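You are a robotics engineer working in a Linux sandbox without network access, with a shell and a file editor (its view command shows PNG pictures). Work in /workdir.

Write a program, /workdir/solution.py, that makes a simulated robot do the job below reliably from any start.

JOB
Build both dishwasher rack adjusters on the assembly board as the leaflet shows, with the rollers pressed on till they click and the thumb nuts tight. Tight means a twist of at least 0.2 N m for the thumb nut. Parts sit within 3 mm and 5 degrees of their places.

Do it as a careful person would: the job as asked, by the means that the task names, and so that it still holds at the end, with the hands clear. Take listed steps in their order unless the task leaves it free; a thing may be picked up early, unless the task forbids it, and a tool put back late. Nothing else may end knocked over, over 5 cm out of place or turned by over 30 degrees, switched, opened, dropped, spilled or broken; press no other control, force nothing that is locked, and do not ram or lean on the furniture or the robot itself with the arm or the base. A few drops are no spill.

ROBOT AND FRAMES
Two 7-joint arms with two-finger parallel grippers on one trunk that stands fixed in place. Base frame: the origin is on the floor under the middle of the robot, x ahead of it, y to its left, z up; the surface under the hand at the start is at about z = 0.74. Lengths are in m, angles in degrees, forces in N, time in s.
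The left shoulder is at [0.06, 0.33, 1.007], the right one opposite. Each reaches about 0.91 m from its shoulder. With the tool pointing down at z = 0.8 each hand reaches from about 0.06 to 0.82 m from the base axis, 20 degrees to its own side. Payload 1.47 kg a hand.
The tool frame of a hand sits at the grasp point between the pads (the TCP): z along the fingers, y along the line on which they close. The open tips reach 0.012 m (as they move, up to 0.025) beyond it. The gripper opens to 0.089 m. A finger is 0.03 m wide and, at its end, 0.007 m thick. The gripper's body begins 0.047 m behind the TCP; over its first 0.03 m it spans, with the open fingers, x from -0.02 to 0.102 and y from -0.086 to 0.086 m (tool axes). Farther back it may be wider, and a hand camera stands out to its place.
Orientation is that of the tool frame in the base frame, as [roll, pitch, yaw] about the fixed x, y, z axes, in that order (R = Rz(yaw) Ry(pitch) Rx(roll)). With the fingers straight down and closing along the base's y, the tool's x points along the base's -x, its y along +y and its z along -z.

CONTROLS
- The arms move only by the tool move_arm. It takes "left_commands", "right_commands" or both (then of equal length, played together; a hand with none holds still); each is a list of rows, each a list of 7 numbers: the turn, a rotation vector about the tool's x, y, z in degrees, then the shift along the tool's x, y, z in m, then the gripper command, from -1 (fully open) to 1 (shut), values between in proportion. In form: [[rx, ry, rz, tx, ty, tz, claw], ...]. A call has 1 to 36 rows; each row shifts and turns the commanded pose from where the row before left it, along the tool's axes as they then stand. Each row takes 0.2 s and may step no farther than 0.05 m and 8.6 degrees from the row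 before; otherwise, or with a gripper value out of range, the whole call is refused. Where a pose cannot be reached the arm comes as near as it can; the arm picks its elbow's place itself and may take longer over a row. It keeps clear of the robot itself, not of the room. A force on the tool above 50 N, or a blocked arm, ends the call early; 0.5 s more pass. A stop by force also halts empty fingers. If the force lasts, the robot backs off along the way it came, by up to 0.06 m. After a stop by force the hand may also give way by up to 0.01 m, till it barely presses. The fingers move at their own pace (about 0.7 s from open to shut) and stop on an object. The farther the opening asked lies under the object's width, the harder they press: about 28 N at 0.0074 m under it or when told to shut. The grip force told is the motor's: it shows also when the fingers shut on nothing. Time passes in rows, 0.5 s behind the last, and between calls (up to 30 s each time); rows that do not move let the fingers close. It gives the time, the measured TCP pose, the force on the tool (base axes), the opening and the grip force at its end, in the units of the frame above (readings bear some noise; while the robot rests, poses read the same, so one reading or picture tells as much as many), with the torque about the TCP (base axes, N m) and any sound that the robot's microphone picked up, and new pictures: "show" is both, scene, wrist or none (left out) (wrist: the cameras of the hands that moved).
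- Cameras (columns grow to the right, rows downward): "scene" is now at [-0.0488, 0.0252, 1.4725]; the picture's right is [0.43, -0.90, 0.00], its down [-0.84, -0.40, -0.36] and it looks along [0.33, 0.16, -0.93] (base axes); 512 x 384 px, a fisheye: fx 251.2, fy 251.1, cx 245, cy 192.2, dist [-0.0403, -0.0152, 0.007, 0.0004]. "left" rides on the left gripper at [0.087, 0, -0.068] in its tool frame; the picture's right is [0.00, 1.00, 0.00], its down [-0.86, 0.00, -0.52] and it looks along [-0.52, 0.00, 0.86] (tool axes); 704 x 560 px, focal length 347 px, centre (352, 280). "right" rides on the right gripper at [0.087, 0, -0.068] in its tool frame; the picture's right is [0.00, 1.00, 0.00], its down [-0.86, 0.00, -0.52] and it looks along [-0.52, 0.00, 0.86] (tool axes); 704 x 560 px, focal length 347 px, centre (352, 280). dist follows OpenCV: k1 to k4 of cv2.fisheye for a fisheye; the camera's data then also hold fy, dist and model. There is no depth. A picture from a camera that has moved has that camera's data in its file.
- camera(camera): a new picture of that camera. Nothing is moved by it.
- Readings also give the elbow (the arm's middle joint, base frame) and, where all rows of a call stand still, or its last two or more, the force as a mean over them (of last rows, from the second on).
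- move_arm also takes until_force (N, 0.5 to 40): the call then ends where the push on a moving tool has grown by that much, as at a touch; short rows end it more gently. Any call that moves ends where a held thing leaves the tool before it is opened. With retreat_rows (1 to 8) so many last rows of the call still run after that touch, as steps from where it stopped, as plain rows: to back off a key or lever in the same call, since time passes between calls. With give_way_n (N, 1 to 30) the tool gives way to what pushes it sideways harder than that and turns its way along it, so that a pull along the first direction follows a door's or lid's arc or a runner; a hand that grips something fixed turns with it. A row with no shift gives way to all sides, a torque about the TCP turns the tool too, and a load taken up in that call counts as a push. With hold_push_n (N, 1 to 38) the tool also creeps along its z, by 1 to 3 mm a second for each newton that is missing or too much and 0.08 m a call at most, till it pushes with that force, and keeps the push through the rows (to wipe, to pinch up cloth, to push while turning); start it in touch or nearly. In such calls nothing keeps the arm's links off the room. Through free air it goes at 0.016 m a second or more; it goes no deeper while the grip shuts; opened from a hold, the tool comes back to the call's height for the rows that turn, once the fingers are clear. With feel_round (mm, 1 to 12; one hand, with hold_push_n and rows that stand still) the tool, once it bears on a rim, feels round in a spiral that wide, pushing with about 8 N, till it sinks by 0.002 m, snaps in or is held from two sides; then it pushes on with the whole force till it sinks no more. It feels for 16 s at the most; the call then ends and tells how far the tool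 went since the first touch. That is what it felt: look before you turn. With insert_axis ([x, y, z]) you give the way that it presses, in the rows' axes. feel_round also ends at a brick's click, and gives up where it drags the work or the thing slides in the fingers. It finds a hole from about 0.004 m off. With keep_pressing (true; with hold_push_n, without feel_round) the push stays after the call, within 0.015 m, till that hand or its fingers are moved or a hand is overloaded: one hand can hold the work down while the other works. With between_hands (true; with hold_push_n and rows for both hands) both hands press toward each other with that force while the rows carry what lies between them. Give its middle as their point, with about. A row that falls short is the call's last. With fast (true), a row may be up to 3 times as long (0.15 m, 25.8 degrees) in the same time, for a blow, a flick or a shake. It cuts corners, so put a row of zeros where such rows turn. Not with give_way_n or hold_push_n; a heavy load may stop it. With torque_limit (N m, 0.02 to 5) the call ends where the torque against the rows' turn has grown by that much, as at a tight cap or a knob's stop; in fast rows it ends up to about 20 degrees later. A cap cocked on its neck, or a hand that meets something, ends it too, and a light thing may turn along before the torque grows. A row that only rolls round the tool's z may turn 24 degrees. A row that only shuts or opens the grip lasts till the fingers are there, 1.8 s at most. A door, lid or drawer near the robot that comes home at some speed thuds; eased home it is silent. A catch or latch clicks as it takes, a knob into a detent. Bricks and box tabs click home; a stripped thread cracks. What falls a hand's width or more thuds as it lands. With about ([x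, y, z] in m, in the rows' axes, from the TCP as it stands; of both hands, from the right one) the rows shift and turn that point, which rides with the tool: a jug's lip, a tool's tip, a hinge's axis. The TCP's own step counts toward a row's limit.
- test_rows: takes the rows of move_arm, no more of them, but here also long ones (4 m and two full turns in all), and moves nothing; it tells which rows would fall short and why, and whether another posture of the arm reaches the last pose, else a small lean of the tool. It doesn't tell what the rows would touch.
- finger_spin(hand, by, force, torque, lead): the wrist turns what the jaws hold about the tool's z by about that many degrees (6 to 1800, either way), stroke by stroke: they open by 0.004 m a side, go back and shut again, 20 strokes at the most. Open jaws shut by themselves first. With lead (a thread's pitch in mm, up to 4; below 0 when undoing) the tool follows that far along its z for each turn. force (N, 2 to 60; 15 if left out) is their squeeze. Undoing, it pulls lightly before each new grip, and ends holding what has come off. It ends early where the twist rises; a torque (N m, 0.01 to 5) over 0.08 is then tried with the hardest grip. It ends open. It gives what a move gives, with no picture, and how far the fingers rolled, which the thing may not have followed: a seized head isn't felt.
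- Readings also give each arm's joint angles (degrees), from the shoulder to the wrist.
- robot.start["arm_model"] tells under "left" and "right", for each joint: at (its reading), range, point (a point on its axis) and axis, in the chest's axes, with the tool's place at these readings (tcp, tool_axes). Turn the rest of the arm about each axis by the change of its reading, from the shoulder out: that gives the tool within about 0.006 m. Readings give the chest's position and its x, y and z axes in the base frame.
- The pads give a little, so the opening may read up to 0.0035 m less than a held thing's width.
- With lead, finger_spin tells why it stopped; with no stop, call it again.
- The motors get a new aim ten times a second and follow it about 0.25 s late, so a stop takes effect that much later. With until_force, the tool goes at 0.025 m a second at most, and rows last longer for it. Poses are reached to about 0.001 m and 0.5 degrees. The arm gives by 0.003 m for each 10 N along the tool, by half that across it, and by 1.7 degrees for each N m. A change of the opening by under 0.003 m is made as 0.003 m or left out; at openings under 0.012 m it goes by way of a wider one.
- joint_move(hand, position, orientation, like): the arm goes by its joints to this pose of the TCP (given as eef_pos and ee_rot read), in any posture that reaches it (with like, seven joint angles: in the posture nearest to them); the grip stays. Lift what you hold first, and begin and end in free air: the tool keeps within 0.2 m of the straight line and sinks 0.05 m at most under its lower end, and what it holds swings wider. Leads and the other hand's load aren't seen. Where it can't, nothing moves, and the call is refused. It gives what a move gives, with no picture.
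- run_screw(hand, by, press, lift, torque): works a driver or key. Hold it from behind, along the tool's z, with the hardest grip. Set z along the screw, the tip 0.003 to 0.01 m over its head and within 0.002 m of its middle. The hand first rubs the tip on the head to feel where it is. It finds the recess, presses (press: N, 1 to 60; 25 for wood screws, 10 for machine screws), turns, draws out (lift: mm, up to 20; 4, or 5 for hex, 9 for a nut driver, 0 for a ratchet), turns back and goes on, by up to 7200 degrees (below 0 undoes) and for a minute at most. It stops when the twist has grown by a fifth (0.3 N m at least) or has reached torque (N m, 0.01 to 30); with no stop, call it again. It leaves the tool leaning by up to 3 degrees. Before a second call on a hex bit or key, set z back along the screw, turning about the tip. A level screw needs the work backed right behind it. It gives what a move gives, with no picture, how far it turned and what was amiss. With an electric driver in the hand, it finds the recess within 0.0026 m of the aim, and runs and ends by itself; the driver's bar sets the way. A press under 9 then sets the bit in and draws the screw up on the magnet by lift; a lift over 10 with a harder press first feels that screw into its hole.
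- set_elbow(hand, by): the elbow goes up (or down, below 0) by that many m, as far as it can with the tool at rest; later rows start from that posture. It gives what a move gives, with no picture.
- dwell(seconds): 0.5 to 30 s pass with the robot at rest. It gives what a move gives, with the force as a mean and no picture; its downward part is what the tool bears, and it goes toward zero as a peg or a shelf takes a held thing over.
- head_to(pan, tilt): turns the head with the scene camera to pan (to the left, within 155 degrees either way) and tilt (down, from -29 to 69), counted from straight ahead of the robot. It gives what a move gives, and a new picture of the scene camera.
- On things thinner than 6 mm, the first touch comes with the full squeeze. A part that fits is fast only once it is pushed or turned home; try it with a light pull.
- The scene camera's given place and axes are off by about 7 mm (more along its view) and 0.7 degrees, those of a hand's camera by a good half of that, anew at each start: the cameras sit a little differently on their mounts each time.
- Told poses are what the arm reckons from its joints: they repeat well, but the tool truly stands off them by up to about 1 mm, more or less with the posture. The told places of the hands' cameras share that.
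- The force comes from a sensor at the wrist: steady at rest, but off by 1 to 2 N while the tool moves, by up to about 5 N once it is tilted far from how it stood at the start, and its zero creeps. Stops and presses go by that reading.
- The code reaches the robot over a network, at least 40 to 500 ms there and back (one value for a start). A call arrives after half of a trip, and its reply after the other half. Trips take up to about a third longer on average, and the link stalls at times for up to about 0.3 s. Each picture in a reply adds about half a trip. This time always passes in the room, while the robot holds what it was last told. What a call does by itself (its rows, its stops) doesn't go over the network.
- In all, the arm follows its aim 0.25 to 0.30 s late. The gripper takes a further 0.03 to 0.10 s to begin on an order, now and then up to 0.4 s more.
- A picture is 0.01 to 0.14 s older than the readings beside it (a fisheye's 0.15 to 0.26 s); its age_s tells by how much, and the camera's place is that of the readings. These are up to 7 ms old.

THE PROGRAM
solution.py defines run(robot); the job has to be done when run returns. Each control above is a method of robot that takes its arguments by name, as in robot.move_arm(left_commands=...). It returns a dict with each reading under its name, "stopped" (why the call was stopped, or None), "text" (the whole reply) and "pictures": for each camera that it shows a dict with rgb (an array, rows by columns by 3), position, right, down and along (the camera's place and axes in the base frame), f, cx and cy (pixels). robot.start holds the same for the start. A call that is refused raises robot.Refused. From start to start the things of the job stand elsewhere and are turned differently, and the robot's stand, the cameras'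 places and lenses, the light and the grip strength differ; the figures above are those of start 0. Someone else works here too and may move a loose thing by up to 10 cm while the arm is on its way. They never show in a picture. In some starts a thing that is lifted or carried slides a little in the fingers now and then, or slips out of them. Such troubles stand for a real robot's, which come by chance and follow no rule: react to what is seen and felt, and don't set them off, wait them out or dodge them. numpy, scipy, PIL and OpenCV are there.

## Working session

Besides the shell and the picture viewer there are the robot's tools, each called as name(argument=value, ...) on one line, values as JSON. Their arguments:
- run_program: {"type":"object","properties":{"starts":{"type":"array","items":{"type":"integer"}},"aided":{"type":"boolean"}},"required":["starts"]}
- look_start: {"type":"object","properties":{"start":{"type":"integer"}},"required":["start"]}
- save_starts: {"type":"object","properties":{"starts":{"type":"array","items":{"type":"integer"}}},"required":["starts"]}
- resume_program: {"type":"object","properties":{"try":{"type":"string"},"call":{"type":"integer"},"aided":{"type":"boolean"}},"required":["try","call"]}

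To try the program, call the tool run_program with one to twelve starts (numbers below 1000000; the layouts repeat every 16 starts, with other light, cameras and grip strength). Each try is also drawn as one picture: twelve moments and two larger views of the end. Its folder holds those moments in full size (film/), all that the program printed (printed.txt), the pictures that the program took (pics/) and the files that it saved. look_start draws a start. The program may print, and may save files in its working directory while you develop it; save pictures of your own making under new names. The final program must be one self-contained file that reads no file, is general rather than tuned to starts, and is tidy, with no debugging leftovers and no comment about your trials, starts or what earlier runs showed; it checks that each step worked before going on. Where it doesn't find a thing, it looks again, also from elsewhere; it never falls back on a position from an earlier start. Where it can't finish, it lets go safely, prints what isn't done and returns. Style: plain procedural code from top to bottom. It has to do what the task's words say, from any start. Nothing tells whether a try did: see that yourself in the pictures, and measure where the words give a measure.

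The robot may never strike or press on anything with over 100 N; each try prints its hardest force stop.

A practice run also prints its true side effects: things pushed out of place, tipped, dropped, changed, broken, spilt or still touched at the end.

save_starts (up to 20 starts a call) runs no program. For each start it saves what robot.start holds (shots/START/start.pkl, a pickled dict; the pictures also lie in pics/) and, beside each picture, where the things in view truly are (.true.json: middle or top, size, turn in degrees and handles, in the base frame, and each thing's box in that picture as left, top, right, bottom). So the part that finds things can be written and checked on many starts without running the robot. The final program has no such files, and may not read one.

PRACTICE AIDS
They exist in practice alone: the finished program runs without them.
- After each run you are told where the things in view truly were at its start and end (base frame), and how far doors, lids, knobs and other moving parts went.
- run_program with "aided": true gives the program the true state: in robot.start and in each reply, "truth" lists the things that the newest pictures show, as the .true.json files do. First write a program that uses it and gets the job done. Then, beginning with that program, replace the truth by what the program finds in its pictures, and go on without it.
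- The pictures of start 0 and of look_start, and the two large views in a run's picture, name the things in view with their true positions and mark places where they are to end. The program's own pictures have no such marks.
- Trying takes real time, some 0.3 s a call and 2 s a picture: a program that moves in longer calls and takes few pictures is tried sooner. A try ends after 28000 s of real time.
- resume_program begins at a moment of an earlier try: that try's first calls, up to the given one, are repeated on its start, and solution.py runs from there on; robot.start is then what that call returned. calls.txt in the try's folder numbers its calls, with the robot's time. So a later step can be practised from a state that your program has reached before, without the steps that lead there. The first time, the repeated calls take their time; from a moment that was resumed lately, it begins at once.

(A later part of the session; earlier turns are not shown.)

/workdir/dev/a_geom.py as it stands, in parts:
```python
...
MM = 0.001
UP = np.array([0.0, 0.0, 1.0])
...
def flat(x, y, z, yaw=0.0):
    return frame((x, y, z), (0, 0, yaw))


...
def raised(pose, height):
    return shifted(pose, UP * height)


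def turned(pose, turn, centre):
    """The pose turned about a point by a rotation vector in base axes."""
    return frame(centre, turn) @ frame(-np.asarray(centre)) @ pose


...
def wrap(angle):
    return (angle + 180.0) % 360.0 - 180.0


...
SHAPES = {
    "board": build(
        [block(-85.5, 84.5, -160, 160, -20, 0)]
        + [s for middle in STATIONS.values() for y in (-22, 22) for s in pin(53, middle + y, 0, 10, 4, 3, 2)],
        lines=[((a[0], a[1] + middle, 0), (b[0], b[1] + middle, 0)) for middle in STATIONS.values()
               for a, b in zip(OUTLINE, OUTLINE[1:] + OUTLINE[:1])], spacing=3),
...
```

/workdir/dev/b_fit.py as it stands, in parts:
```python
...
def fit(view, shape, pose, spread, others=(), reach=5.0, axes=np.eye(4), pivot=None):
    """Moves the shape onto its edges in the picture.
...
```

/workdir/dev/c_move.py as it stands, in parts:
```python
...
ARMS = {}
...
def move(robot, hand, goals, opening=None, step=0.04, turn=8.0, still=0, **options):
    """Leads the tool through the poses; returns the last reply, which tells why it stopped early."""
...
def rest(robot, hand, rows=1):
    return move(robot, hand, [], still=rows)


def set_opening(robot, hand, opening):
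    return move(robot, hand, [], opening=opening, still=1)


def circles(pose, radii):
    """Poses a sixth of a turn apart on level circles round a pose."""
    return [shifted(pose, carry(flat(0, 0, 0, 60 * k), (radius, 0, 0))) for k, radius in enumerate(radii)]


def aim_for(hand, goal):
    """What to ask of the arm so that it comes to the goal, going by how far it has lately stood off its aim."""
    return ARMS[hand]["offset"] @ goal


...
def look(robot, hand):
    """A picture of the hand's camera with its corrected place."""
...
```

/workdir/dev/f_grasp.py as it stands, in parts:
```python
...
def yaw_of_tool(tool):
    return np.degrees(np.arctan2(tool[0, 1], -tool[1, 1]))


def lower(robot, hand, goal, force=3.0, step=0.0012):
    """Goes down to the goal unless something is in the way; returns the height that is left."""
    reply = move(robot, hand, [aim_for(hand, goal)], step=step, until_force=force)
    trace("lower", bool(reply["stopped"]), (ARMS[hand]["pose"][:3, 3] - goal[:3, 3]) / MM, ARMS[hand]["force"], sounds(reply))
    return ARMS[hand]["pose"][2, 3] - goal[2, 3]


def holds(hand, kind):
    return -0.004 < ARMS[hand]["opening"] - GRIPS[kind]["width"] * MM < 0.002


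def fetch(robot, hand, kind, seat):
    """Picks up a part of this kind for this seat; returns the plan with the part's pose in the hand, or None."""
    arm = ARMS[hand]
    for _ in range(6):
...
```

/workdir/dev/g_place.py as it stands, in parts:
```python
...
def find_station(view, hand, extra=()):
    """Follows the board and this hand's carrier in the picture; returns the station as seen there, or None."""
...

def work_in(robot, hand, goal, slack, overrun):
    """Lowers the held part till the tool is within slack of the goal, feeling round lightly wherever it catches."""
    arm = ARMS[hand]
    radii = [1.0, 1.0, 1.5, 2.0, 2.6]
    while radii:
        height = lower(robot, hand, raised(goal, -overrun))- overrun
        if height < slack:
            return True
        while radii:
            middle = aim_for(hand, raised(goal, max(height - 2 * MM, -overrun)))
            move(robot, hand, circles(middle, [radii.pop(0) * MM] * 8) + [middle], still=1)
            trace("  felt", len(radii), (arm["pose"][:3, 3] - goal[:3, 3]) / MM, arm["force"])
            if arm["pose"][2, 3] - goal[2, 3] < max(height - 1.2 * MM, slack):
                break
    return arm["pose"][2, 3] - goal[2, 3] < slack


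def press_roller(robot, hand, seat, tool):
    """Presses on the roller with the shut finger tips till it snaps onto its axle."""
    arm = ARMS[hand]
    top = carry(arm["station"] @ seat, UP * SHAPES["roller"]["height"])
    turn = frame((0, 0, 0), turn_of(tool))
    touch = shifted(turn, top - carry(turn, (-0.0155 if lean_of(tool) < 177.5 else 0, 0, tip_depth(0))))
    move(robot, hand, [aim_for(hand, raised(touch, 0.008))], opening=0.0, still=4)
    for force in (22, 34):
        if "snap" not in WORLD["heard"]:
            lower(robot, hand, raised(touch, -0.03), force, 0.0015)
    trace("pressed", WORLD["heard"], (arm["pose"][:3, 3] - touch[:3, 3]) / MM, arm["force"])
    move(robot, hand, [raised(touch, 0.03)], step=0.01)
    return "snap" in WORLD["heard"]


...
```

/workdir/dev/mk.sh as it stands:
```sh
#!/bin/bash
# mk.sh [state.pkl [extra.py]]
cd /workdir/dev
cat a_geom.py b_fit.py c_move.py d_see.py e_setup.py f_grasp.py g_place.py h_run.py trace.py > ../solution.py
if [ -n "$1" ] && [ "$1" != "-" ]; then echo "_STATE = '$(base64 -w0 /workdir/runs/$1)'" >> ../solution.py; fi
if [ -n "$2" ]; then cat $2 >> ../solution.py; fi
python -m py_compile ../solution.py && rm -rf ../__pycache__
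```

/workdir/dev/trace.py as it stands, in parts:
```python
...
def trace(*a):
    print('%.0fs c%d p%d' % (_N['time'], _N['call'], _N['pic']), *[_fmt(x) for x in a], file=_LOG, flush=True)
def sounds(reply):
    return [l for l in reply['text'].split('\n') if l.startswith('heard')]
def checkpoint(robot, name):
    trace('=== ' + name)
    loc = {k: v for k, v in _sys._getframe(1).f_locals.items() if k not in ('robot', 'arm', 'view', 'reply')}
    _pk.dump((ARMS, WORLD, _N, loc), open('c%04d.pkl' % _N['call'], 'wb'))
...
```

```bash
cd /workdir/dev; python - <<'E'
s=open('f_grasp.py').read()
a=s.index('def lower'); b=s.index('def holds')
s=s[:a]+'''def lower(robot, hand, goal, force=3.0, step=0.0012):
    """Goes down to the goal unless something is in the way; returns the height at which it ended or touched."""
    arm = ARMS[hand]
    reply = move(robot, hand, [aim_for(hand, goal)], step=step, until_force=force)
    height = arm["pose"][2, 3] - goal[2, 3]
    trace("lower", bool(reply["stopped"]), (arm["pose"][:3, 3] - goal[:3, 3]) / MM, arm["force"], sounds(reply))
    if reply["stopped"]:
        rest(robot, hand)
        arm["aim"] = raised(arm["aim"], aim_for(hand, arm["pose"])[2, 3] - arm["aim"][2, 3])
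        trace("   settled", (arm["pose"][:3, 3] - goal[:3, 3]) / MM, arm["force"])
    return height


'''+s[b:]
open('f_grasp.py','w').write(s)
s=open('g_place.py').read()
a=s.index('def work_in'); b=s.index('def press_roller')
s=s[:a]+'''def work_in(robot, hand, goal, slack, overrun):
    """Lowers the held part till the tool is within slack of the goal, feeling round lightly wherever it catches."""
    arm = ARMS[hand]
    radius, lowest = 1.0 * MM, np.inf
    while radius < 3 * MM:
        height = lower(robot, hand, raised(goal, -overrun)) - overrun
        if height < slack:
            return True
        radius = 1.0 * MM if height < lowest - 2 * MM else radius + 0.45 * MM
        lowest = min(lowest, height)
        middle = aim_for(hand, raised(goal, height - 2 * MM))
        move(robot, hand, circles(middle, [radius] * 8) + [middle], still=1)
        trace("  felt", radius / MM, (arm["pose"][:3, 3] - goal[:3, 3]) / MM, arm["force"])
    return False


'''+s[b:]
open('g_place.py','w').write(s)
E
./mk.sh 011_start0/c0180.pkl
```

```text
(no output)
```

resume_program(try="011_start0", call=180)

```text
start 0: the program ran to its end; ended at 437 s after 107 calls; force stops 0; side effects: adj nut0 is still touched; picture: runs/012_start0/film.png
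truly, at the start (base frame, m): assembly board middle [0.692, 0.014, 0.755], turned -90.0 degrees; adjuster carrier middle [0.736, 0.324, 0.762], turned -90.0 degrees; toothed slider middle [0.696, 0.4, 0.751], turned -90.0 degrees; ratchet pawl middle [0.72, 0.243, 0.751], turned -90.0 degrees; button spring middle [0.666, 0.24, 0.749], turned -90.0 degrees; adjuster button middle [0.618, 0.24, 0.752], turned -90.0 degrees; adjuster cover middle [0.582, 0.336, 0.752], turned -90.0 degrees; adjuster carrier middle [0.736, -0.296, 0.762], turned -90.0 degrees; toothed slider middle [0.696, -0.22, 0.751], turned -90.0 degrees; ratchet pawl middle [0.72, -0.376, 0.751], turned -90.0 degrees; button spring middle [0.666, -0.38, 0.749], turned -90.0 degrees; adjuster button middle [0.618, -0.38, 0.752], turned -90.0 degrees; adjuster cover middle [0.582, -0.284, 0.752], turned -90.0 degrees; rail roller middle [0.616, 0.404, 0.752], turned -90.0 degrees; thumb nut middle [0.571, 0.234, 0.756], turned -90.0 degrees; rail roller middle [0.537, 0.422, 0.752], turned -111.0 degrees
truly, at the end (base frame, m): assembly board middle [0.692, 0.014, 0.755], turned -90.0 degrees; adjuster carrier middle [0.692, 0.093, 0.778], turned -91.0 degrees; adjuster button middle [0.656, 0.081, 0.784], turned -91.0 degrees; adjuster cover middle [0.677, 0.094, 0.788], turned -91.0 degrees; adjuster carrier middle [0.692, -0.063, 0.778], turned -91.0 degrees; toothed slider middle [0.696, -0.22, 0.751], turned -90.0 degrees; ratchet pawl middle [0.72, -0.376, 0.751], turned -90.0 degrees; button spring middle [0.666, -0.38, 0.749], turned -90.0 degrees; adjuster button middle [0.618, -0.38, 0.752], turned -90.0 degrees; adjuster cover middle [0.582, -0.284, 0.752], turned -90.0 degrees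; rail roller middle [0.743, 0.143, 0.774], turned -140.0 degrees; thumb nut middle [0.716, 0.08, 0.81], turned -80.0 degrees; rail roller middle [0.743, 0.043, 0.774], turned -152.0 degrees; thumb nut middle [0.534, 0.268, 0.756], turned -90.0 degrees; rail roller middle [0.743, -0.014, 0.774], turned -51.0 degrees; thumb nut middle [0.571, -0.386, 0.756], turned -90.0 degrees
Traceback (most recent call last):
  File "solution.py", line 1164, in run
    resumed(robot, loc)
    ~~~~~~~^^^^^^^^^^^^
  File "solution.py", line 1170, in resumed
    work(robot)
    ~~~~^^^^^^^
  File "solution.py", line 1115, in work
    install(robot, hand, kind, seat)
    ~~~~~~~^^^^^^^^^^^^^^^^^^^^^^^^^
  File "solution.py", line 1046, in install
    screw_on(robot, hand, plan, tool)
    ~~~~~~~~^^^^^^^^^^^^^^^^^^^^^^^^^
  File "solution.py", line 1068, in screw_on
    raise RuntimeError("stop")
RuntimeError: stop
```

```bash
cd /workdir; grep -v "steer" runs/012_start0/trace.txt | cut -c1-150 | head -120
```

```text
294s c180 p43 === begin left slider
297s c181 p43 plan slider 1.323 7.2 10 -0.02932 0.7213 0.0284 0.0244
300s c183 p44 seen slider [-0.23 0.19 0.00] -0.0755
304s c186 p44 lower False [0.06 -0.71 -0.44] [-0.50 0.30 0.10] []
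305s c187 p44 shut slider 0.0183 27.8 [-0.63 0.33 0.21] [0.26 -0.71 -0.14] [-42.9, 50.3, 44.8, 94.4, -46.6, 43.9, 20.2]
305s c188 p45 gripped 0.8882 [0.11 -0.18 -0.02] [0.00 -0.00 -0.52]
310s c190 p45 arrived 0.0183 [-0.52 0.16 -0.02]
310s c191 p46   held slider 0.8757 [-0.18 -0.00 -0.00] [-0.10 -0.05 0.46]
310s c191 p46   board 0.8293 [0.03 -0.34 0.10] -0.0533
310s c191 p46   station 0.8753 [-0.07 -0.00 0.09] 0.1116
314s c193 p46 lower True [0.63 -0.06 6.47] [-0.70 0.50 1.00] []
314s c194 p46    settled [0.93 0.04 6.77] [-0.7100 0.6200 0.8300]
317s c195 p46   felt 1 [-0.17 0.54 3.37] [-0.90 0.40 0.10]
318s c196 p46 lower False [0.2341 0.0412 0.7667] [-0.90 0.80 2.70] []
318s c196 p46 down slider [0.23 0.04 -0.23] [-0.90 0.80 2.70] [-0.02 -0.07 -0.02]
322s c200 p47   board 0.8941 [0.03 0.37 -0.02] -0.0006447
322s c200 p47   station 0.9294 [0.08 1.15 0.03] -0.7776
322s c200 p47 placed slider 0.9946 [-0.25 -0.09 -0.58] [0.37 0.11 0.50]
322s c200 p47 === begin left spring
322s c200 p47 plan spring 0.1132 4 10 -1.218e-15 10 0.0216 0.0236
327s c203 p48 seen spring [-0.37 0.14 0.00] 5.136e-10
331s c206 p48 lower False [0.04 -0.44 -0.36] [-0.70 0.40 0.10] []
332s c207 p48 shut spring 0.0119 28.1 [-0.64 0.42 0.23] [0.14 -0.44 -0.26] [-30.0, 46.8, 45.4, 101.1, -50.3, 42.9, 40.2]
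332s c208 p49 gripped 0.7257 [0.09 0.16 -0.00] [-0.00 0.00 0.00]
336s c210 p49 arrived 0.0119 [-0.51 0.35 -0.08]
336s c211 p50   held spring 0.6875 [-0.00 -0.02 0.01] [-0.08 -0.59 10.05]
336s c211 p50   board 0.7579 [-0.06 -0.43 0.10] 0.003895
336s c211 p50   station 0.8061 [0.06 0.20 0.01] 0.07156
340s c213 p50 lower False [0.29 -0.81 -0.22] [-0.80 0.40 -0.20] []
340s c213 p50 down spring [0.29 -0.81 11.28] [-0.80 0.40 -0.20] [-0.04 -0.14 -0.02]
344s c217 p51   board 0.7943 [0.21 0.04 0.01] 0.05159
344s c217 p51   station 0.8226 [0.06 -0.04 0.11] -0.01394
344s c217 p51 placed spring 0.7946 [-0.40 0.75 0.09] [-0.17 0.12 0.00]
344s c217 p51 === begin left pawl
344s c217 p51 plan pawl 1.59 8.5 10 0.5456 0.1145 0.024 0.02
349s c220 p52 seen pawl [0.08 0.07 0.00] -0.1534
353s c223 p52 lower False [-0.00 0.35 -0.31] [-0.50 0.70 0.30] []
354s c224 p52 shut pawl 0.0139 27.9 [-0.57 0.68 0.30] [-0.00 0.45 -0.41] [-23.4, 55.5, 43.9, 83.4, -48.9, 49.8, 34.9]
354s c225 p53 gripped 0.7333 [-0.24 0.54 -0.00] [-0.0016 -0.0006 0.7678]
358s c227 p53 arrived 0.0139 [-0.61 0.30 0.15]
358s c228 p54   held pawl 0.7259 [-0.15 -0.12 -0.00] [-0.1613 -0.1851 0.8376]
358s c228 p54   board 0.7387 [-0.37 -0.04 0.04] -0.03702
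358s c228 p54   station 0.8537 [-0.15 0.01 0.04] -0.08903
363s c232 p54 lower True [0.61 -0.19 6.42] [-0.60 0.50 0.30] []
364s c233 p54    settled [0.81 -0.19 6.82] [-0.59 0.50 0.30]
367s c234 p54   felt 1 [0.31 0.21 4.02] [-1.00 1.00 0.10]
368s c235 p54 lower False [0.31 0.61 -0.08] [-0.60 0.10 0.40] []
368s c235 p54 down pawl [0.31 0.61 6.42] [-0.60 0.10 0.40] [-0.01 -0.09 0.00]
372s c239 p55   board 0.833 [0.35 0.47 -0.08] 0.007752
372s c239 p55   station 0.8561 [0.49 0.37 0.14] -0.06261
372s c239 p55 placed pawl 0.9634 [-0.50 -0.16 -0.26] [-0.0042 -0.4080 -0.7198]
372s c239 p55 === begin left button
372s c239 p55 plan button 0 5 10 -1.218e-15 -1.218e-15 0.0252 0.0192
376s c242 p56 seen button [0.75 -0.41 0.00] -3.471e-09
381s c245 p56 lower False [-0.13 0.67 0.07] [-0.70 0.20 0.20] []
382s c246 p56 shut button 0.0148 28.2 [-0.79 0.39 0.20] [-0.13 0.67 0.07] [-33.4, 38.9, 45.5, 113.4, -49.5, 37.0, 43.2]
382s c247 p57 gripped 0.5294 [-0.43 1.04 0.00] [-0.00 0.00 0.00]
386s c249 p57 arrived 0.0148 [-0.63 0.04 -0.19]
386s c250 p58   held button 0.5294 [0.03 -0.03 0.01] [-0.24 -0.18 -0.01]
386s c250 p58   board 0.7189 [-0.24 -0.47 0.05] -0.01371
386s c250 p58   station 0.8835 [0.11 0.07 0.02] 0.1432
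390s c252 p58 lower True [0.45 0.28 0.47] [-1.30 0.60 1.30] []
391s c253 p58    settled [0.45 0.18 0.47] [-1.16 0.70 1.27]
391s c253 p58 down button [0.45 0.18 -0.53] [-1.16 0.70 1.27] [-0.04 -0.14 -0.01]
395s c257 p59   board 0.8254 [0.15 0.22 -0.02] 0.03626
395s c257 p59   station 0.9049 [-0.11 0.08 0.15] -0.09829
395s c257 p59 placed button 0.6846 [0.34 -0.01 -0.19] [0.12 0.05 -0.00]
395s c257 p59 === begin left cover
395s c257 p59 plan cover 0.424 5.5 15 -0.1434 0.001005 0.0216 0.0236
400s c260 p60 seen cover [-0.21 -0.30 0.00] 0.1715
406s c264 p60 lower False [0.17 -0.29 -0.21] [-0.80 0.70 0.20] []
407s c265 p60 shut cover 0.0119 27.5 [-0.88 0.61 0.47] [0.27 -0.29 -0.11] [-50.0, 30.4, 44.6, 127.4, -52.1, 22.6, 34.8]
407s c266 p61 gripped 0.8694 [-0.27 0.29 0.00] [0.00 0.02 -0.42]
411s c268 p61 arrived 0.0119 [-0.64 0.53 -0.58]
411s c269 p62   held cover 0.8918 [0.07 0.06 -0.06] [-0.60 -0.03 -0.34]
411s c269 p62   board 0.8924 [-0.02 -0.05 0.02] 0.001727
411s c269 p62   station 0.9304 [0.09 0.06 -0.03] -0.1126
417s c271 p62 lower False [0.5886 -0.3176 0.8768] [-0.60 0.80 2.10] []
417s c271 p62 down cover [0.59 -0.32 -0.12] [-0.60 0.80 2.10] [-0.05 0.02 -0.03]
421s c275 p63   board 0.9045 [-0.04 -0.10 -0.11] -0.01526
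421s c275 p63   station 0.8189 [-0.19 0.39 0.04] -0.2948
421s c275 p63 placed cover 0.9438 [0.78 0.74 -0.12] [-0.12 0.31 -0.18]
421s c275 p63 === begin left nut
421s c275 p63 plan nut 0.446 14.5 5 -6.115e-16 10 0.0358 0.0298
421s c275 p63 plan nut 0.446 14.5 5 -6.115e-16 10 0.0358 0.0298
425s c278 p64 seen nut [0.19 -0.33 0.00] 9.965e-09
430s c281 p64 lower False [0.22 0.30 0.46] [-0.40 0.30 0.30] []
431s c282 p64 shut nut 0.0261 27.5 [-0.7700 0.3500 0.8800] [0.12 0.50 0.56] [-38.2, 34.3, 50.8, 119.9, -44.0, 39.9, 41.2]
431s c283 p65 gripped 0.8315 [0.37 0.83 -0.02] [-0.00 -0.00 -0.00]
435s c285 p65 arrived 0.0261 [-0.53 0.15 0.16]
435s c286 p66   held nut 0.7528 [-0.01 -0.04 0.03] [-0.08 -0.16 9.80]
435s c286 p66   board 0.9091 [-0.00 0.05 -0.02] 0.007808
435s c286 p66   station 0.738 [-0.19 0.03 0.06] -0.09036
437s c287 p66 === over nut
437s c287 p66 Traceback (most recent call last):
  File "solution.py", line 1164, in run
    resumed(robot, loc)
    ~~~~~~~^^^^^^^^^^^^
  File "solution.py", line 1170, in resumed
    work(robot)
    ~~~~^^^^^^^
  File "solution.py", line 1115, in work
    install(robot, hand, kind, seat)
    ~~~~~~~^^^^^^^^^^^^^^^^^^^^^^^^^
  File "solution.py", line 1046, in install
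    screw_on(robot, hand, plan, tool)
    ~~~~~~~~^^^^^^^^^^^^^^^^^^^^^^^^^
  File "solution.py", line 1068, in screw_on
    raise RuntimeError("stop")
RuntimeError: stop
```

```bash
cd /workdir/dev; cat > x2.py <<'E'
def resumed(robot, loc):
    hand='left'; arm=ARMS[hand]; tool=loc['tool']; plan=loc['plan']
    axis=(tool@plan['grip'])[:3,3]
    def rep(tag,r=None):
        p=arm['pose']; want=turned(tool,UP*wrap(yaw_of_tool(p)-yaw_of_tool(tool)),axis)
        trace(tag,yaw_of_tool(p),(p[:3,3]-want[:3,3])/MM,arm['force'],arm['moment'],arm['opening'],r and bool(r['stopped']),r and sounds(r))
    def at(yaw,h): return aim_for(hand,raised(turned(tool,UP*(yaw-yaw_of_tool(tool)),axis),h))
    def arc(y0,y1,h0,h1):
        n=int(np.ceil(abs(y1-y0)/7.9))
        return [at(y0+(y1-y0)*k/n,h0+(h1-h0)*k/n) for k in range(1,n+1)]
    y=yaw_of_tool(tool)
    move(robot,hand,arc(y,70,.0145,.0145),still=2); rep('turned'); y=70
    h=lower(robot,hand,raised(tool,0.004))+0.004; rep('touch')
    mid=at(y,h-2*MM); r=move(robot,hand,circles(mid,[MM]*8)+[mid],still=2); rep('felt',r)
    h=lower(robot,hand,raised(turned(tool,UP*(y-yaw_of_tool(tool)),axis),0.002))+0.002; rep('touch')
    checkpoint(robot,'nut on')
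    for s in range(4):
        for k in range(4):
            h=arm['pose'][2,3]-tool[2,3]-0.0015
            r=move(robot,hand,arc(y,y-35,h,h),still=2,torque_limit=0.3); y-=35; rep('turn',r)
        h=arm['pose'][2,3]-tool[2,3]
        if s==0: look(robot,hand)
        move(robot,hand,[at(y,h)],opening=0.033,still=3); rep('open')
        move(robot,hand,arc(y,70,h,h),still=2); y=70; rep('back')
        v=look(robot,hand)
        seen,sup=fit(v,SHAPES['nut'],flat(*axis[:2],axis[2]+h),(.3,.3,3,.1,.1,.01))
        trace('nut',sup,(seen[:3,3]-axis)/MM)
        set_opening(robot,hand,0.0); rep('shut')
    checkpoint(robot,'end')
E
./mk.sh 012_start0/c0287.pkl x2.py
```

```text
(no output)
```

resume_program(try="012_start0", call=287)

```text
start 0: the program ran to its end; ended at 448 s after 5 calls; force stops 0; side effects: adj nut0 is still touched; picture: runs/013_start0/film.png
truly, at the start (base frame, m): assembly board middle [0.692, 0.014, 0.755], turned -90.0 degrees; adjuster carrier middle [0.736, 0.324, 0.762], turned -90.0 degrees; toothed slider middle [0.696, 0.4, 0.751], turned -90.0 degrees; ratchet pawl middle [0.72, 0.243, 0.751], turned -90.0 degrees; button spring middle [0.666, 0.24, 0.749], turned -90.0 degrees; adjuster button middle [0.618, 0.24, 0.752], turned -90.0 degrees; adjuster cover middle [0.582, 0.336, 0.752], turned -90.0 degrees; adjuster carrier middle [0.736, -0.296, 0.762], turned -90.0 degrees; toothed slider middle [0.696, -0.22, 0.751], turned -90.0 degrees; ratchet pawl middle [0.72, -0.376, 0.751], turned -90.0 degrees; button spring middle [0.666, -0.38, 0.749], turned -90.0 degrees; adjuster button middle [0.618, -0.38, 0.752], turned -90.0 degrees; adjuster cover middle [0.582, -0.284, 0.752], turned -90.0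 degrees; rail roller middle [0.616, 0.404, 0.752], turned -90.0 degrees; thumb nut middle [0.571, 0.234, 0.756], turned -90.0 degrees; rail roller middle [0.537, 0.422, 0.752], turned -111.0 degrees
truly, at the end (base frame, m): assembly board middle [0.692, 0.014, 0.755], turned -90.0 degrees; adjuster carrier middle [0.691, 0.091, 0.778], turned -89.0 degrees; toothed slider middle [0.679, 0.104, 0.772], turned -88.0 degrees; ratchet pawl middle [0.692, 0.086, 0.772], turned -90.0 degrees; button spring middle [0.656, 0.078, 0.77], turned -76.0 degrees; adjuster button middle [0.656, 0.078, 0.784], turned -89.0 degrees; adjuster cover middle [0.676, 0.092, 0.788], turned -89.0 degrees; adjuster carrier middle [0.691, -0.063, 0.778], turned -91.0 degrees; toothed slider middle [0.696, -0.22, 0.751], turned -90.0 degrees; ratchet pawl middle [0.72, -0.376, 0.751], turned -90.0 degrees; button spring middle [0.666, -0.38, 0.749], turned -90.0 degrees; adjuster button middle [0.618, -0.38, 0.752], turned -90.0 degrees; adjuster cover middle [0.582, -0.284, 0.752], turned -90.0 degrees; rail roller middle [0.741, 0.143, 0.774], turned -138.0 degrees; thumb nut middle [0.717, 0.078, 0.802], turned -62.0 degrees; rail roller middle [0.743, 0.043, 0.774], turned -151.0 degrees
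Traceback (most recent call last):
  File "solution.py", line 1164, in run
    resumed(robot, loc)
    ~~~~~~~^^^^^^^^^^^^
  File "solution.py", line 1188, in resumed
    checkpoint(robot,'nut on')
    ~~~~~~~~~~^^^^^^^^^^^^^^^^
  File "solution.py", line 1134, in checkpoint
    _pk.dump((ARMS, WORLD, _N, loc), open('c%04d.pkl' % _N['call'], 'wb'))
    ~~~~~~~~^^^^^^^^^^^^^^^^^^^^^^^^^^^^^^^^^^^^^^^^^^^^^^^^^^^^^^^^^^^^^^
AttributeError: Can't get local object 'resumed.<locals>.rep'
```

```bash
cd /workdir; grep -v "steer" runs/013_start0/trace.txt | cut -c1-150 | head -120
```

```text
440s c288 p66 turned 70.2 [0.29 -0.20 14.98] [-0.69 0.51 -0.02] [-0.10 -0.14 -0.01] 0.0261 None None
442s c289 p66 lower True [0.39 -0.74 1.78] [-0.70 0.00 0.20] []
443s c290 p66    settled [0.39 -0.74 1.78] [-0.69 0.07 0.17]
443s c290 p66 touch 21.9 [0.14 -0.27 5.78] [-0.69 0.07 0.17] [0.00 -0.06 -0.01] 0.0261 None None
447s c291 p66 felt 69.96 [1.10 0.39 5.18] [1.59 0.66 2.74] [0.00 -0.19 0.00] 0.0252 False []
448s c292 p66 lower False [1.10 0.40 3.18] [1.10 1.40 5.40] []
448s c292 p66 touch 69.95 [1.10 0.39 5.18] [1.10 1.40 5.40] [0.01 -0.14 0.00] 0.0252 None None
448s c292 p66 === nut on
448s c292 p66 Traceback (most recent call last):
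  File "solution.py", line 1164, in run
    resumed(robot, loc)
    ~~~~~~~^^^^^^^^^^^^
  File "solution.py", line 1188, in resumed
    checkpoint(robot,'nut on')
    ~~~~~~~~~~^^^^^^^^^^^^^^^^
  File "solution.py", line 1134, in checkpoint
    _pk.dump((ARMS, WORLD, _N, loc), open('c%04d.pkl' % _N['call'], 'wb'))
    ~~~~~~~~^^^^^^^^^^^^^^^^^^^^^^^^^^^^^^^^^^^^^^^^^^^^^^^^^^^^^^^^^^^^^^
AttributeError: Can't get local object 'resumed.<locals>.rep'
```

```bash
cd /workdir/dev; sed -i "s/if k not in ('robot', 'arm', 'view', 'reply')}/if k not in ('robot', 'arm', 'view', 'reply', 'r', 'v') and not callable(v)}/" trace.py
sed -i "s/h=lower(robot,hand,raised(tool,0.004))+0.004/h=lower(robot,hand,raised(turned(tool,UP*(y-yaw_of_tool(tool)),axis),0.002))+0.002/" x2.py; ./mk.sh 012_start0/c0287.pkl x2.py
```

```text
(no output)
```

resume_program(try="012_start0", call=287)

```text
start 0: the program ran to its end; ended at 508 s after 39 calls; force stops 0; side effects: adj nut0 is still touched; picture: runs/014_start0/film.png
truly, at the start (base frame, m): assembly board middle [0.692, 0.014, 0.755], turned -90.0 degrees; adjuster carrier middle [0.736, 0.324, 0.762], turned -90.0 degrees; toothed slider middle [0.696, 0.4, 0.751], turned -90.0 degrees; ratchet pawl middle [0.72, 0.243, 0.751], turned -90.0 degrees; button spring middle [0.666, 0.24, 0.749], turned -90.0 degrees; adjuster button middle [0.618, 0.24, 0.752], turned -90.0 degrees; adjuster cover middle [0.582, 0.336, 0.752], turned -90.0 degrees; adjuster carrier middle [0.736, -0.296, 0.762], turned -90.0 degrees; toothed slider middle [0.696, -0.22, 0.751], turned -90.0 degrees; ratchet pawl middle [0.72, -0.376, 0.751], turned -90.0 degrees; button spring middle [0.666, -0.38, 0.749], turned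 -90.0 degrees; adjuster button middle [0.618, -0.38, 0.752], turned -90.0 degrees; adjuster cover middle [0.582, -0.284, 0.752], turned -90.0 degrees; rail roller middle [0.616, 0.404, 0.752], turned -90.0 degrees; thumb nut middle [0.571, 0.234, 0.756], turned -90.0 degrees; rail roller middle [0.537, 0.422, 0.752], turned -111.0 degrees
truly, at the end (base frame, m): assembly board middle [0.692, 0.014, 0.755], turned -90.0 degrees; adjuster carrier middle [0.692, 0.093, 0.778], turned -91.0 degrees; adjuster button middle [0.656, 0.081, 0.784], turned -92.0 degrees; adjuster cover middle [0.676, 0.094, 0.788], turned -91.0 degrees; adjuster carrier middle [0.691, -0.063, 0.778], turned -91.0 degrees; toothed slider middle [0.696, -0.22, 0.751], turned -90.0 degrees; ratchet pawl middle [0.72, -0.376, 0.751], turned -90.0 degrees; button spring middle [0.666, -0.38, 0.749], turned -90.0 degrees; adjuster button middle [0.618, -0.38, 0.752], turned -90.0 degrees; adjuster cover middle [0.582, -0.284, 0.752], turned -90.0 degrees; rail roller middle [0.744, 0.142, 0.774], turned -140.0 degrees; thumb nut middle [0.716, 0.078, 0.8], turned 142.0 degrees; rail roller middle [0.741, 0.042, 0.774], turned -153.0 degrees; rail roller middle [0.743, -0.014, 0.774], turned -51.0 degrees; thumb nut middle [0.571, -0.386, 0.756], turned -90.0 degrees; rail roller middle [0.742, -0.114, 0.774], turned -40.0 degrees
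```

```bash
cd /workdir; grep -v "steer" runs/014_start0/trace.txt | cut -c1-150 | head -120
```

```text
439s c288 p66 turned 69.99 [0.20 -0.51 14.98] [-0.69 0.48 0.00] [-0.04 -0.13 -0.02] 0.0261 None None
442s c289 p66 lower True [-0.10 -0.90 3.78] [0.00 -0.20 1.00] []
443s c290 p66    settled [-0.10 -0.90 3.78] [-0.0700 -0.1500 0.7200]
443s c290 p66 touch 69.9 [-0.10 -0.91 5.78] [-0.0700 -0.1500 0.7200] [0.00 0.00 -0.02] 0.0261 None None
446s c291 p66 felt 69.89 [0.10 -0.71 5.78] [0.54 -1.50 2.87] [-0.01 0.02 -0.03] 0.0261 False []
447s c292 p66 lower True [-0.10 -0.70 3.78] [-0.50 -0.10 0.70] []
448s c293 p66    settled [-0.10 -0.80 3.78] [-0.49 0.08 0.58]
448s c293 p66 touch 69.9 [-0.10 -0.81 5.78] [-0.49 0.08 0.58] [-0.02 -0.05 -0.02] 0.0261 None None
448s c293 p66 === nut on
450s c294 p66 turn 35.19 [0.36 -0.43 5.48] [-1.32 0.37 2.44] [0.03 -0.09 0.00] 0.0261 False []
452s c295 p66 turn 0.4 [0.32 -0.13 5.48] [-1.45 1.12 3.83] [0.00 -0.04 0.02] 0.0261 False []
454s c296 p66 turn -34.91 [0.30 -0.45 5.18] [-0.25 0.28 3.31] [0.05 -0.13 0.01] 0.0261 False []
456s c297 p66 turn -69.9 [0.93 -0.40 5.28] [1.56 0.70 3.69] [0.03 -0.08 0.04] 0.0261 False []
457s c299 p67 open -69.92 [0.03 -0.50 5.38] [-0.64 -0.03 -0.23] [0.02 -0.10 0.01] 0.0328 None None
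462s c300 p67 back 70.08 [0.09 -0.20 5.48] [-0.65 0.14 0.08] [0.00 -0.12 -0.01] 0.0328 None None
462s c301 p68 nut 0.7739 [-0.02 -0.31 5.16]
463s c302 p68 shut 70.08 [0.19 -0.10 5.48] [-0.02 0.11 0.01] [0.00 -0.07 0.00] 0.0255 None None
465s c303 p68 turn 35.19 [0.66 -0.43 5.18] [2.05 0.71 1.85] [0.05 -0.12 0.01] 0.0255 False []
467s c304 p68 turn 0.1702 [1.12 -0.64 5.08] [3.15 -0.50 2.06] [0.10 -0.16 0.02] 0.0255 False []
469s c305 p68 turn -34.92 [0.90 -0.85 4.88] [3.47 -0.36 2.43] [0.06 -0.19 0.02] 0.0252 False []
471s c306 p68 turn -70.22 [1.42 -1.41 4.88] [0.70 -0.70 3.10] [0.04 -0.22 0.03] 0.0252 False []
472s c307 p68 open -69.93 [0.33 -0.11 4.48] [-0.34 -0.08 0.15] [0.05 -0.06 0.00] 0.0336 None None
477s c308 p68 back 70.19 [0.29 -0.70 4.98] [-0.74 0.45 -0.04] [-0.07 -0.12 0.00] 0.0336 None None
477s c309 p69 nut 0.7424 [-0.09 -0.29 4.45]
478s c310 p69 shut 70.19 [0.19 -0.80 5.08] [-0.83 0.42 0.04] [-0.06 -0.14 -0.01] 0.0255 None None
480s c311 p69 turn 34.98 [0.47 -0.54 5.08] [-1.90 0.73 3.50] [0.03 -0.11 0.02] 0.0255 False []
482s c312 p69 turn 0.08118 [0.72 -0.54 4.78] [-0.84 0.62 2.37] [0.02 -0.10 -0.01] 0.0255 False []
484s c313 p69 turn -34.81 [1.00 -0.64 4.78] [0.09 -0.69 3.06] [-0.10 -0.14 0.03] 0.0255 False []
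486s c314 p69 turn -69.81 [1.03 -0.50 4.58] [2.18 -0.35 2.96] [0.06 -0.14 0.05] 0.0255 False []
487s c315 p69 open -69.81 [0.63 -0.40 4.08] [-0.88 0.13 -0.02] [0.00 -0.12 0.01] 0.0328 None None
492s c316 p69 back 70.09 [-0.11 -0.60 4.58] [-0.48 0.44 -0.04] [-0.05 -0.07 0.00] 0.0328 None None
492s c317 p70 nut 0.8333 [-0.25 -0.12 3.81]
493s c318 p70 shut 69.99 [-0.00 -0.61 4.68] [-0.09 0.40 0.06] [-0.05 -0.07 0.00] 0.0261 None None
495s c319 p70 turn 34.9 [0.47 -0.64 4.48] [-1.81 1.37 3.54] [0.00 -0.06 0.02] 0.0261 False []
497s c320 p70 turn 0.1913 [0.92 -0.34 4.48] [-1.70 0.97 3.08] [0.06 -0.11 0.02] 0.0261 False []
499s c321 p70 turn -35.01 [0.89 -0.55 4.18] [-1.12 0.89 3.54] [0.04 -0.09 0.02] 0.0261 False []
501s c322 p70 turn -70 [0.73 -0.61 4.38] [3.03 -1.01 2.77] [-0.07 -0.10 0.04] 0.0261 False []
502s c323 p70 open -70 [0.53 -0.51 3.98] [-0.53 0.22 0.06] [0.00 -0.09 0.01] 0.0328 None None
506s c324 p70 back 69.99 [0.20 -0.71 4.08] [-0.62 0.31 0.23] [-0.05 -0.10 -0.01] 0.0328 None None
506s c325 p71 nut 0.7778 [-0.06 -0.23 3.44]
508s c326 p71 shut 69.99 [0.20 -0.81 4.18] [-0.49 0.35 0.21] [-0.05 -0.09 0.00] 0.0252 None None
508s c326 p71 === end
```

```bash
cd /workdir/dev; cat > x2.py <<'E'
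def resumed(robot, loc):
    hand='left'; arm=ARMS[hand]; tool=loc['tool']; axis=loc['axis']
    def rep(tag,r=None):
        p=arm['pose']; want=turned(tool,UP*wrap(yaw_of_tool(p)-yaw_of_tool(tool)),axis)
        trace(tag,yaw_of_tool(p),(p[:3,3]-want[:3,3])/MM,arm['force'],arm['moment'],arm['opening'],r and r['stopped'],r and sounds(r))
    def at(yaw,h): return aim_for(hand,raised(turned(tool,UP*(yaw-yaw_of_tool(tool)),axis),h))
    def arc(y0,y1,h0,h1,d=7.9):
        n=int(np.ceil(abs(y1-y0)/d))
        return [at(y0+(y1-y0)*k/n,h0+(h1-h0)*k/n) for k in range(1,n+1)]
    h=4.0*MM
    for s in range(5):
        r=move(robot,hand,arc(70,-70,h,h-.6*MM,20),turn=25,fast=True,still=2,torque_limit=0.15); rep('turn',r); h-=.6*MM
        if r['stopped']: break
        move(robot,hand,[],opening=0.033,still=1)
        move(robot,hand,arc(-70,70,h,h,20),turn=25,fast=True,still=2); rep('back')
        v=look(robot,hand)
        seen,sup=fit(v,SHAPES['nut'],flat(*axis[:2],axis[2]+h),(.3,.3,3,.1,.1,.01))
        trace('nut',sup,(seen[:3,3]-axis)/MM)
        set_opening(robot,hand,0.0)
    checkpoint(robot,'near')
    for s in range(3):
        y=yaw_of_tool(arm['aim'])
        r=move(robot,hand,arc(y,-70,h,h-.6*MM),still=2,torque_limit=0.08); rep('turn',r); h-=.6*MM
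        if r['stopped']: break
        move(robot,hand,[],opening=0.033,still=1)
        move(robot,hand,arc(-70,70,h,h,20),turn=25,fast=True,still=2); rep('back')
        set_opening(robot,hand,0.0)
    move(robot,hand,[],opening=0.033,still=1)
    move(robot,hand,arc(yaw_of_tool(arm['aim']),50,0,0,20),turn=25,fast=True,still=2); rep('back')
    find_station(look(robot,hand),hand,[(SHAPES['nut'],flat(*axis))])
    set_opening(robot,hand,0.0); rep('shut')
    checkpoint(robot,'snug')
    y=50
    for k in range(14):
        r=move(robot,hand,arc(y,y-5,0,0),still=2); y-=5; rep('tight',r)
        if abs(arm['moment'][2])>0.7: break
    move(robot,hand,[],opening=0.033,still=3); rep('open')
    find_station(look(robot,hand),hand,[(SHAPES['nut'],flat(*axis))])
    move(robot,hand,[raised(arm['aim'],.05)])
E
./mk.sh 014_start0/c0326.pkl x2.py
```

```text
(no output)
```

resume_program(try="014_start0", call=326)

```text
start 0: the program ran to its end; ended at 596 s after 58 calls; force stops 0; side effects: none; picture: runs/015_start0/film.png
truly, at the start (base frame, m): assembly board middle [0.692, 0.014, 0.755], turned -90.0 degrees; adjuster carrier middle [0.736, 0.324, 0.762], turned -90.0 degrees; toothed slider middle [0.696, 0.4, 0.751], turned -90.0 degrees; ratchet pawl middle [0.72, 0.243, 0.751], turned -90.0 degrees; button spring middle [0.666, 0.24, 0.749], turned -90.0 degrees; adjuster button middle [0.618, 0.24, 0.752], turned -90.0 degrees; adjuster cover middle [0.582, 0.336, 0.752], turned -90.0 degrees; adjuster carrier middle [0.736, -0.296, 0.762], turned -90.0 degrees; toothed slider middle [0.696, -0.22, 0.751], turned -90.0 degrees; ratchet pawl middle [0.72, -0.376, 0.751], turned -90.0 degrees; button spring middle [0.666,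 -0.38, 0.749], turned -90.0 degrees; adjuster button middle [0.618, -0.38, 0.752], turned -90.0 degrees; adjuster cover middle [0.582, -0.284, 0.752], turned -90.0 degrees; rail roller middle [0.616, 0.404, 0.752], turned -90.0 degrees; thumb nut middle [0.571, 0.234, 0.756], turned -90.0 degrees; rail roller middle [0.537, 0.422, 0.752], turned -111.0 degrees
truly, at the end (base frame, m): assembly board middle [0.691, 0.014, 0.755], turned -90.0 degrees; adjuster carrier middle [0.691, 0.093, 0.778], turned -91.0 degrees; adjuster button middle [0.655, 0.081, 0.784], turned -91.0 degrees; adjuster cover middle [0.676, 0.093, 0.788], turned -91.0 degrees; adjuster carrier middle [0.691, -0.063, 0.778], turned -91.0 degrees; toothed slider middle [0.696, -0.22, 0.751], turned -90.0 degrees; ratchet pawl middle [0.72, -0.376, 0.751], turned -90.0 degrees; button spring middle [0.666, -0.38, 0.749], turned -90.0 degrees; adjuster button middle [0.618, -0.38, 0.752], turned -90.0 degrees; adjuster cover middle [0.582, -0.284, 0.752], turned -90.0 degrees; rail roller middle [0.744, 0.142, 0.774], turned -141.0 degrees; thumb nut middle [0.716, 0.078, 0.797], turned 34.0 degrees; rail roller middle [0.741, 0.042, 0.774], turned -153.0 degrees; rail roller middle [0.743, -0.014, 0.774], turned -51.0 degrees; thumb nut middle [0.571, -0.386, 0.756], turned -90.0 degrees; rail roller middle [0.742, -0.114, 0.774], turned -40.0 degrees
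```

```bash
cd /workdir; grep -v "steer" runs/015_start0/trace.txt | cut -c1-250 | head -120
```

```text
510s c327 p71 turn -70.2 [1.12 -0.61 3.48] [2.18 -0.14 1.26] [0.03 -0.10 0.03] 0.0252 None []
513s c329 p71 back 70.2 [0.39 -0.90 2.98] [-0.56 0.77 0.30] [-0.09 -0.08 0.00] 0.0336 None None
513s c330 p72 nut 0.8131 [-0.03 -0.23 2.92]
517s c332 p72 turn -70 [0.93 -0.71 3.18] [1.84 0.26 0.29] [-0.01 -0.22 0.01] 0.0255 None []
521s c334 p72 back 69.89 [0.70 -0.61 2.68] [-1.05 0.46 -0.07] [-0.04 -0.14 0.00] 0.0328 None None
521s c335 p73 nut 0.8643 [-0.26 -0.07 2.56]
524s c337 p73 turn -69.9 [0.83 -0.00 2.58] [1.79 0.37 1.04] [0.00 -0.18 0.02] 0.0261 None []
527s c339 p73 back 70.1 [0.29 -0.60 1.58] [-0.68 0.85 0.09] [-0.09 -0.09 -0.01] 0.0328 None None
527s c340 p74 nut 0.8535 [-0.34 -0.06 2.01]
531s c342 p74 turn -70.01 [0.83 -0.51 1.38] [0.58 0.85 0.13] [-0.02 -0.15 -0.01] 0.0252 None []
534s c344 p74 back 70.01 [-0.50 -0.40 1.48] [-0.52 0.96 0.15] [-0.11 -0.07 0.00] 0.0331 None None
534s c345 p75 nut 0.803 [-0.12 -0.28 2.45]
538s c347 p75 turn -70.21 [1.12 -0.61 1.38] [1.64 -0.56 0.33] [0.05 -0.37 0.04] 0.0255 None []
541s c349 p75 back 70.11 [0.39 -0.40 0.38] [-0.57 0.81 0.13] [-0.12 -0.11 0.00] 0.0328 None None
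541s c350 p76 nut 0.8141 [-0.34 -0.15 1.39]
542s c351 p76 === near
549s c352 p76 turn -70.11 [0.72 -0.51 0.48] [2.06 0.82 0.30] [0.00 -0.28 0.04] 0.0261 None []
552s c354 p76 back 69.89 [0.10 -0.31 0.58] [-0.56 0.86 0.38] [-0.08 -0.10 0.00] 0.0328 None None
559s c356 p76 turn -70 [0.93 -0.71 -0.02] [2.98 0.19 -0.07] [-0.02 -0.21 0.04] 0.0252 None []
563s c358 p76 back 69.79 [0.01 -0.41 -0.32] [-0.58 0.88 -0.11] [-0.09 -0.10 0.00] 0.0331 None None
568s c360 p76 turn -69.92 [0.93 -0.40 -0.62] [0.42 0.65 0.05] [-0.05 -0.07 -0.02] 0.0255 None []
572s c362 p76 back 69.99 [0.50 -0.11 -1.42] [-0.70 1.10 0.00] [-0.17 -0.11 0.00] 0.0328 None None
575s c365 p76 back 49.9 [0.33 -0.67 0.18] [-0.66 0.62 -0.13] [-0.11 -0.09 0.00] 0.0328 None None
575s c366 p77   board 0.908 [0.12 0.32 -0.13] 0.07128
575s c366 p77   station 0.7951 [-0.06 0.75 -0.00] -0.561
576s c367 p77 shut 49.9 [0.33 -0.57 0.28] [-0.54 0.75 -0.15] [-0.11 -0.09 -0.01] 0.0261 None None
576s c367 p77 === snug
578s c368 p77 tight 45.2 [0.41 -0.57 0.28] [-0.86 0.87 0.41] [-0.11 -0.13 0.01] 0.0261 None []
579s c369 p77 tight 40.3 [0.49 -0.69 0.28] [-0.70 0.90 0.10] [-0.10 -0.12 -0.02] 0.0261 None []
580s c370 p77 tight 35.3 [0.56 -0.63 0.18] [-0.88 0.86 -0.19] [-0.10 -0.12 0.00] 0.0261 None []
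581s c371 p77 tight 30.2 [0.42 -0.89 0.08] [-1.17 0.62 0.15] [-0.10 -0.16 0.01] 0.0261 None []
582s c372 p77 tight 25.1 [0.46 -0.86 0.08] [-1.32 1.30 -0.08] [-0.12 -0.11 0.01] 0.0261 None []
583s c373 p77 tight 20 [0.29 -0.74 0.08] [-0.99 0.88 0.20] [-0.06 -0.11 0.00] 0.0261 None []
585s c374 p77 tight 15.3 [0.09 -0.72 0.28] [-0.91 0.92 -0.04] [-0.05 -0.13 0.01] 0.0261 None []
586s c375 p77 tight 10.4 [0.18 -0.71 0.28] [-0.80 1.60 0.30] [-0.12 -0.07 0.01] 0.0261 None []
587s c376 p77 tight 5 [0.17 -0.63 0.28] [-0.77 0.82 -0.16] [-0.02 -0.14 0.00] 0.0261 None []
588s c377 p77 tight 0.3 [0.42 -0.53 0.08] [-0.66 1.06 0.20] [-0.05 -0.15 -0.01] 0.0261 None []
589s c378 p77 tight -4.8 [0.46 -0.55 0.08] [-1.01 0.91 0.32] [-0.07 -0.15 0.00] 0.0261 None []
590s c379 p77 tight -9.7 [0.48 -0.57 0.08] [-0.84 1.04 0.01] [-0.10 -0.13 0.02] 0.0261 None []
592s c380 p77 tight -14.8 [0.48 -0.69 0.08] [-0.72 0.78 -0.04] [-0.05 -0.11 0.02] 0.0261 None []
593s c381 p77 tight -20 [0.56 -0.72 0.08] [-0.73 0.99 0.20] [-0.05 -0.13 0.01] 0.0261 None []
594s c382 p77 open -20 [0.56 -0.62 0.08] [-0.77 0.50 0.20] [-0.04 -0.12 0.01] 0.0328 None None
594s c383 p78   board 0.9009 [-0.22 -0.33 0.04] -0.03384
594s c383 p78   station 0.8472 [-0.40 -0.90 0.07] -0.4783
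```

```bash
cd /workdir/dev; cat > x2.py <<'E'
def resumed(robot, loc):
    hand='left'; arm=ARMS[hand]; tool=loc['tool']; axis=loc['axis']
    def rep(tag,r=None):
        p=arm['pose']; want=turned(tool,UP*wrap(yaw_of_tool(p)-yaw_of_tool(tool)),axis)
        trace(tag,yaw_of_tool(p),(p[:3,3]-want[:3,3])/MM,arm['force'],arm['moment'],arm['opening'],r and r['stopped'],r and sounds(r))
    def at(yaw,h): return aim_for(hand,raised(turned(tool,UP*(yaw-yaw_of_tool(tool)),axis),h))
    def arc(y0,y1,h0,h1,d=7.9):
        n=int(np.ceil(abs(y1-y0)/d))
        return [at(y0+(y1-y0)*k/n,h0+(h1-h0)*k/n) for k in range(1,n+1)]
    h=-0.001
    for s in range(8):
        y=yaw_of_tool(arm['aim'])
        r=move(robot,hand,arc(y,-70,h,h),still=2,torque_limit=0.08); rep('turn',r)
        if r['stopped']: break
        move(robot,hand,[],opening=0.033,still=1)
        move(robot,hand,arc(-70,70,0,0,20),turn=25,fast=True,still=2); rep('back')
        set_opening(robot,hand,0.0)
    move(robot,hand,[],opening=0.033,still=1)
    move(robot,hand,arc(yaw_of_tool(arm['aim']),50,0,0,20),turn=25,fast=True,still=2); rep('back')
    find_station(look(robot,hand),hand,[(SHAPES['nut'],flat(*axis))])
    set_opening(robot,hand,0.0); rep('shut')
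    checkpoint(robot,'snug')
    y=50
    for k in range(14):
        r=move(robot,hand,arc(y,y-5,0,0),still=2); y-=5; rep('tight',r)
        if abs(arm['moment'][2])>0.7: break
    move(robot,hand,[],opening=0.033,still=3); rep('open')
    find_station(look(robot,hand),hand,[(SHAPES['nut'],flat(*axis))])
    move(robot,hand,[raised(arm['aim'],.05)])
E
./mk.sh 015_start0/c0367.pkl x2.py
```

```text
(no output)
```

resume_program(try="015_start0", call=367)

```text
start 0: the program ran to its end; ended at 637 s after 34 calls; force stops 0; side effects: none; picture: runs/016_start0/film.png
truly, at the start (base frame, m): assembly board middle [0.692, 0.014, 0.755], turned -90.0 degrees; adjuster carrier middle [0.736, 0.324, 0.762], turned -90.0 degrees; toothed slider middle [0.696, 0.4, 0.751], turned -90.0 degrees; ratchet pawl middle [0.72, 0.243, 0.751], turned -90.0 degrees; button spring middle [0.666, 0.24, 0.749], turned -90.0 degrees; adjuster button middle [0.618, 0.24, 0.752], turned -90.0 degrees; adjuster cover middle [0.582, 0.336, 0.752], turned -90.0 degrees; adjuster carrier middle [0.736, -0.296, 0.762], turned -90.0 degrees; toothed slider middle [0.696, -0.22, 0.751], turned -90.0 degrees; ratchet pawl middle [0.72, -0.376, 0.751], turned -90.0 degrees; button spring middle [0.666, -0.38, 0.749], turned -90.0 degrees; adjuster button middle [0.618, -0.38, 0.752], turned -90.0 degrees; adjuster cover middle [0.582, -0.284, 0.752], turned -90.0 degrees; rail roller middle [0.616, 0.404, 0.752], turned -90.0 degrees; thumb nut middle [0.571, 0.234, 0.756], turned -90.0 degrees; rail roller middle [0.537, 0.422, 0.752], turned -111.0 degrees
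truly, at the end (base frame, m): assembly board middle [0.691, 0.014, 0.755], turned -90.0 degrees; adjuster carrier middle [0.691, 0.093, 0.778], turned -92.0 degrees; adjuster button middle [0.655, 0.081, 0.784], turned -91.0 degrees; adjuster cover middle [0.676, 0.094, 0.788], turned -92.0 degrees; adjuster carrier middle [0.691, -0.063, 0.778], turned -91.0 degrees; toothed slider middle [0.696, -0.22, 0.751], turned -90.0 degrees; ratchet pawl middle [0.72, -0.376, 0.751], turned -90.0 degrees; button spring middle [0.666, -0.38, 0.749], turned -90.0 degrees; adjuster button middle [0.618, -0.38, 0.752], turned -90.0 degrees; adjuster cover middle [0.582, -0.284, 0.752], turned -90.0 degrees; rail roller middle [0.744, 0.142, 0.774], turned -141.0 degrees; thumb nut middle [0.716, 0.078, 0.796], turned -56.0 degrees; rail roller middle [0.741, 0.042, 0.774], turned -153.0 degrees; rail roller middle [0.743, -0.014, 0.774], turned -51.0 degrees; thumb nut middle [0.571, -0.386, 0.756], turned -90.0 degrees; rail roller middle [0.742, -0.114, 0.774], turned -40.0 degrees
```

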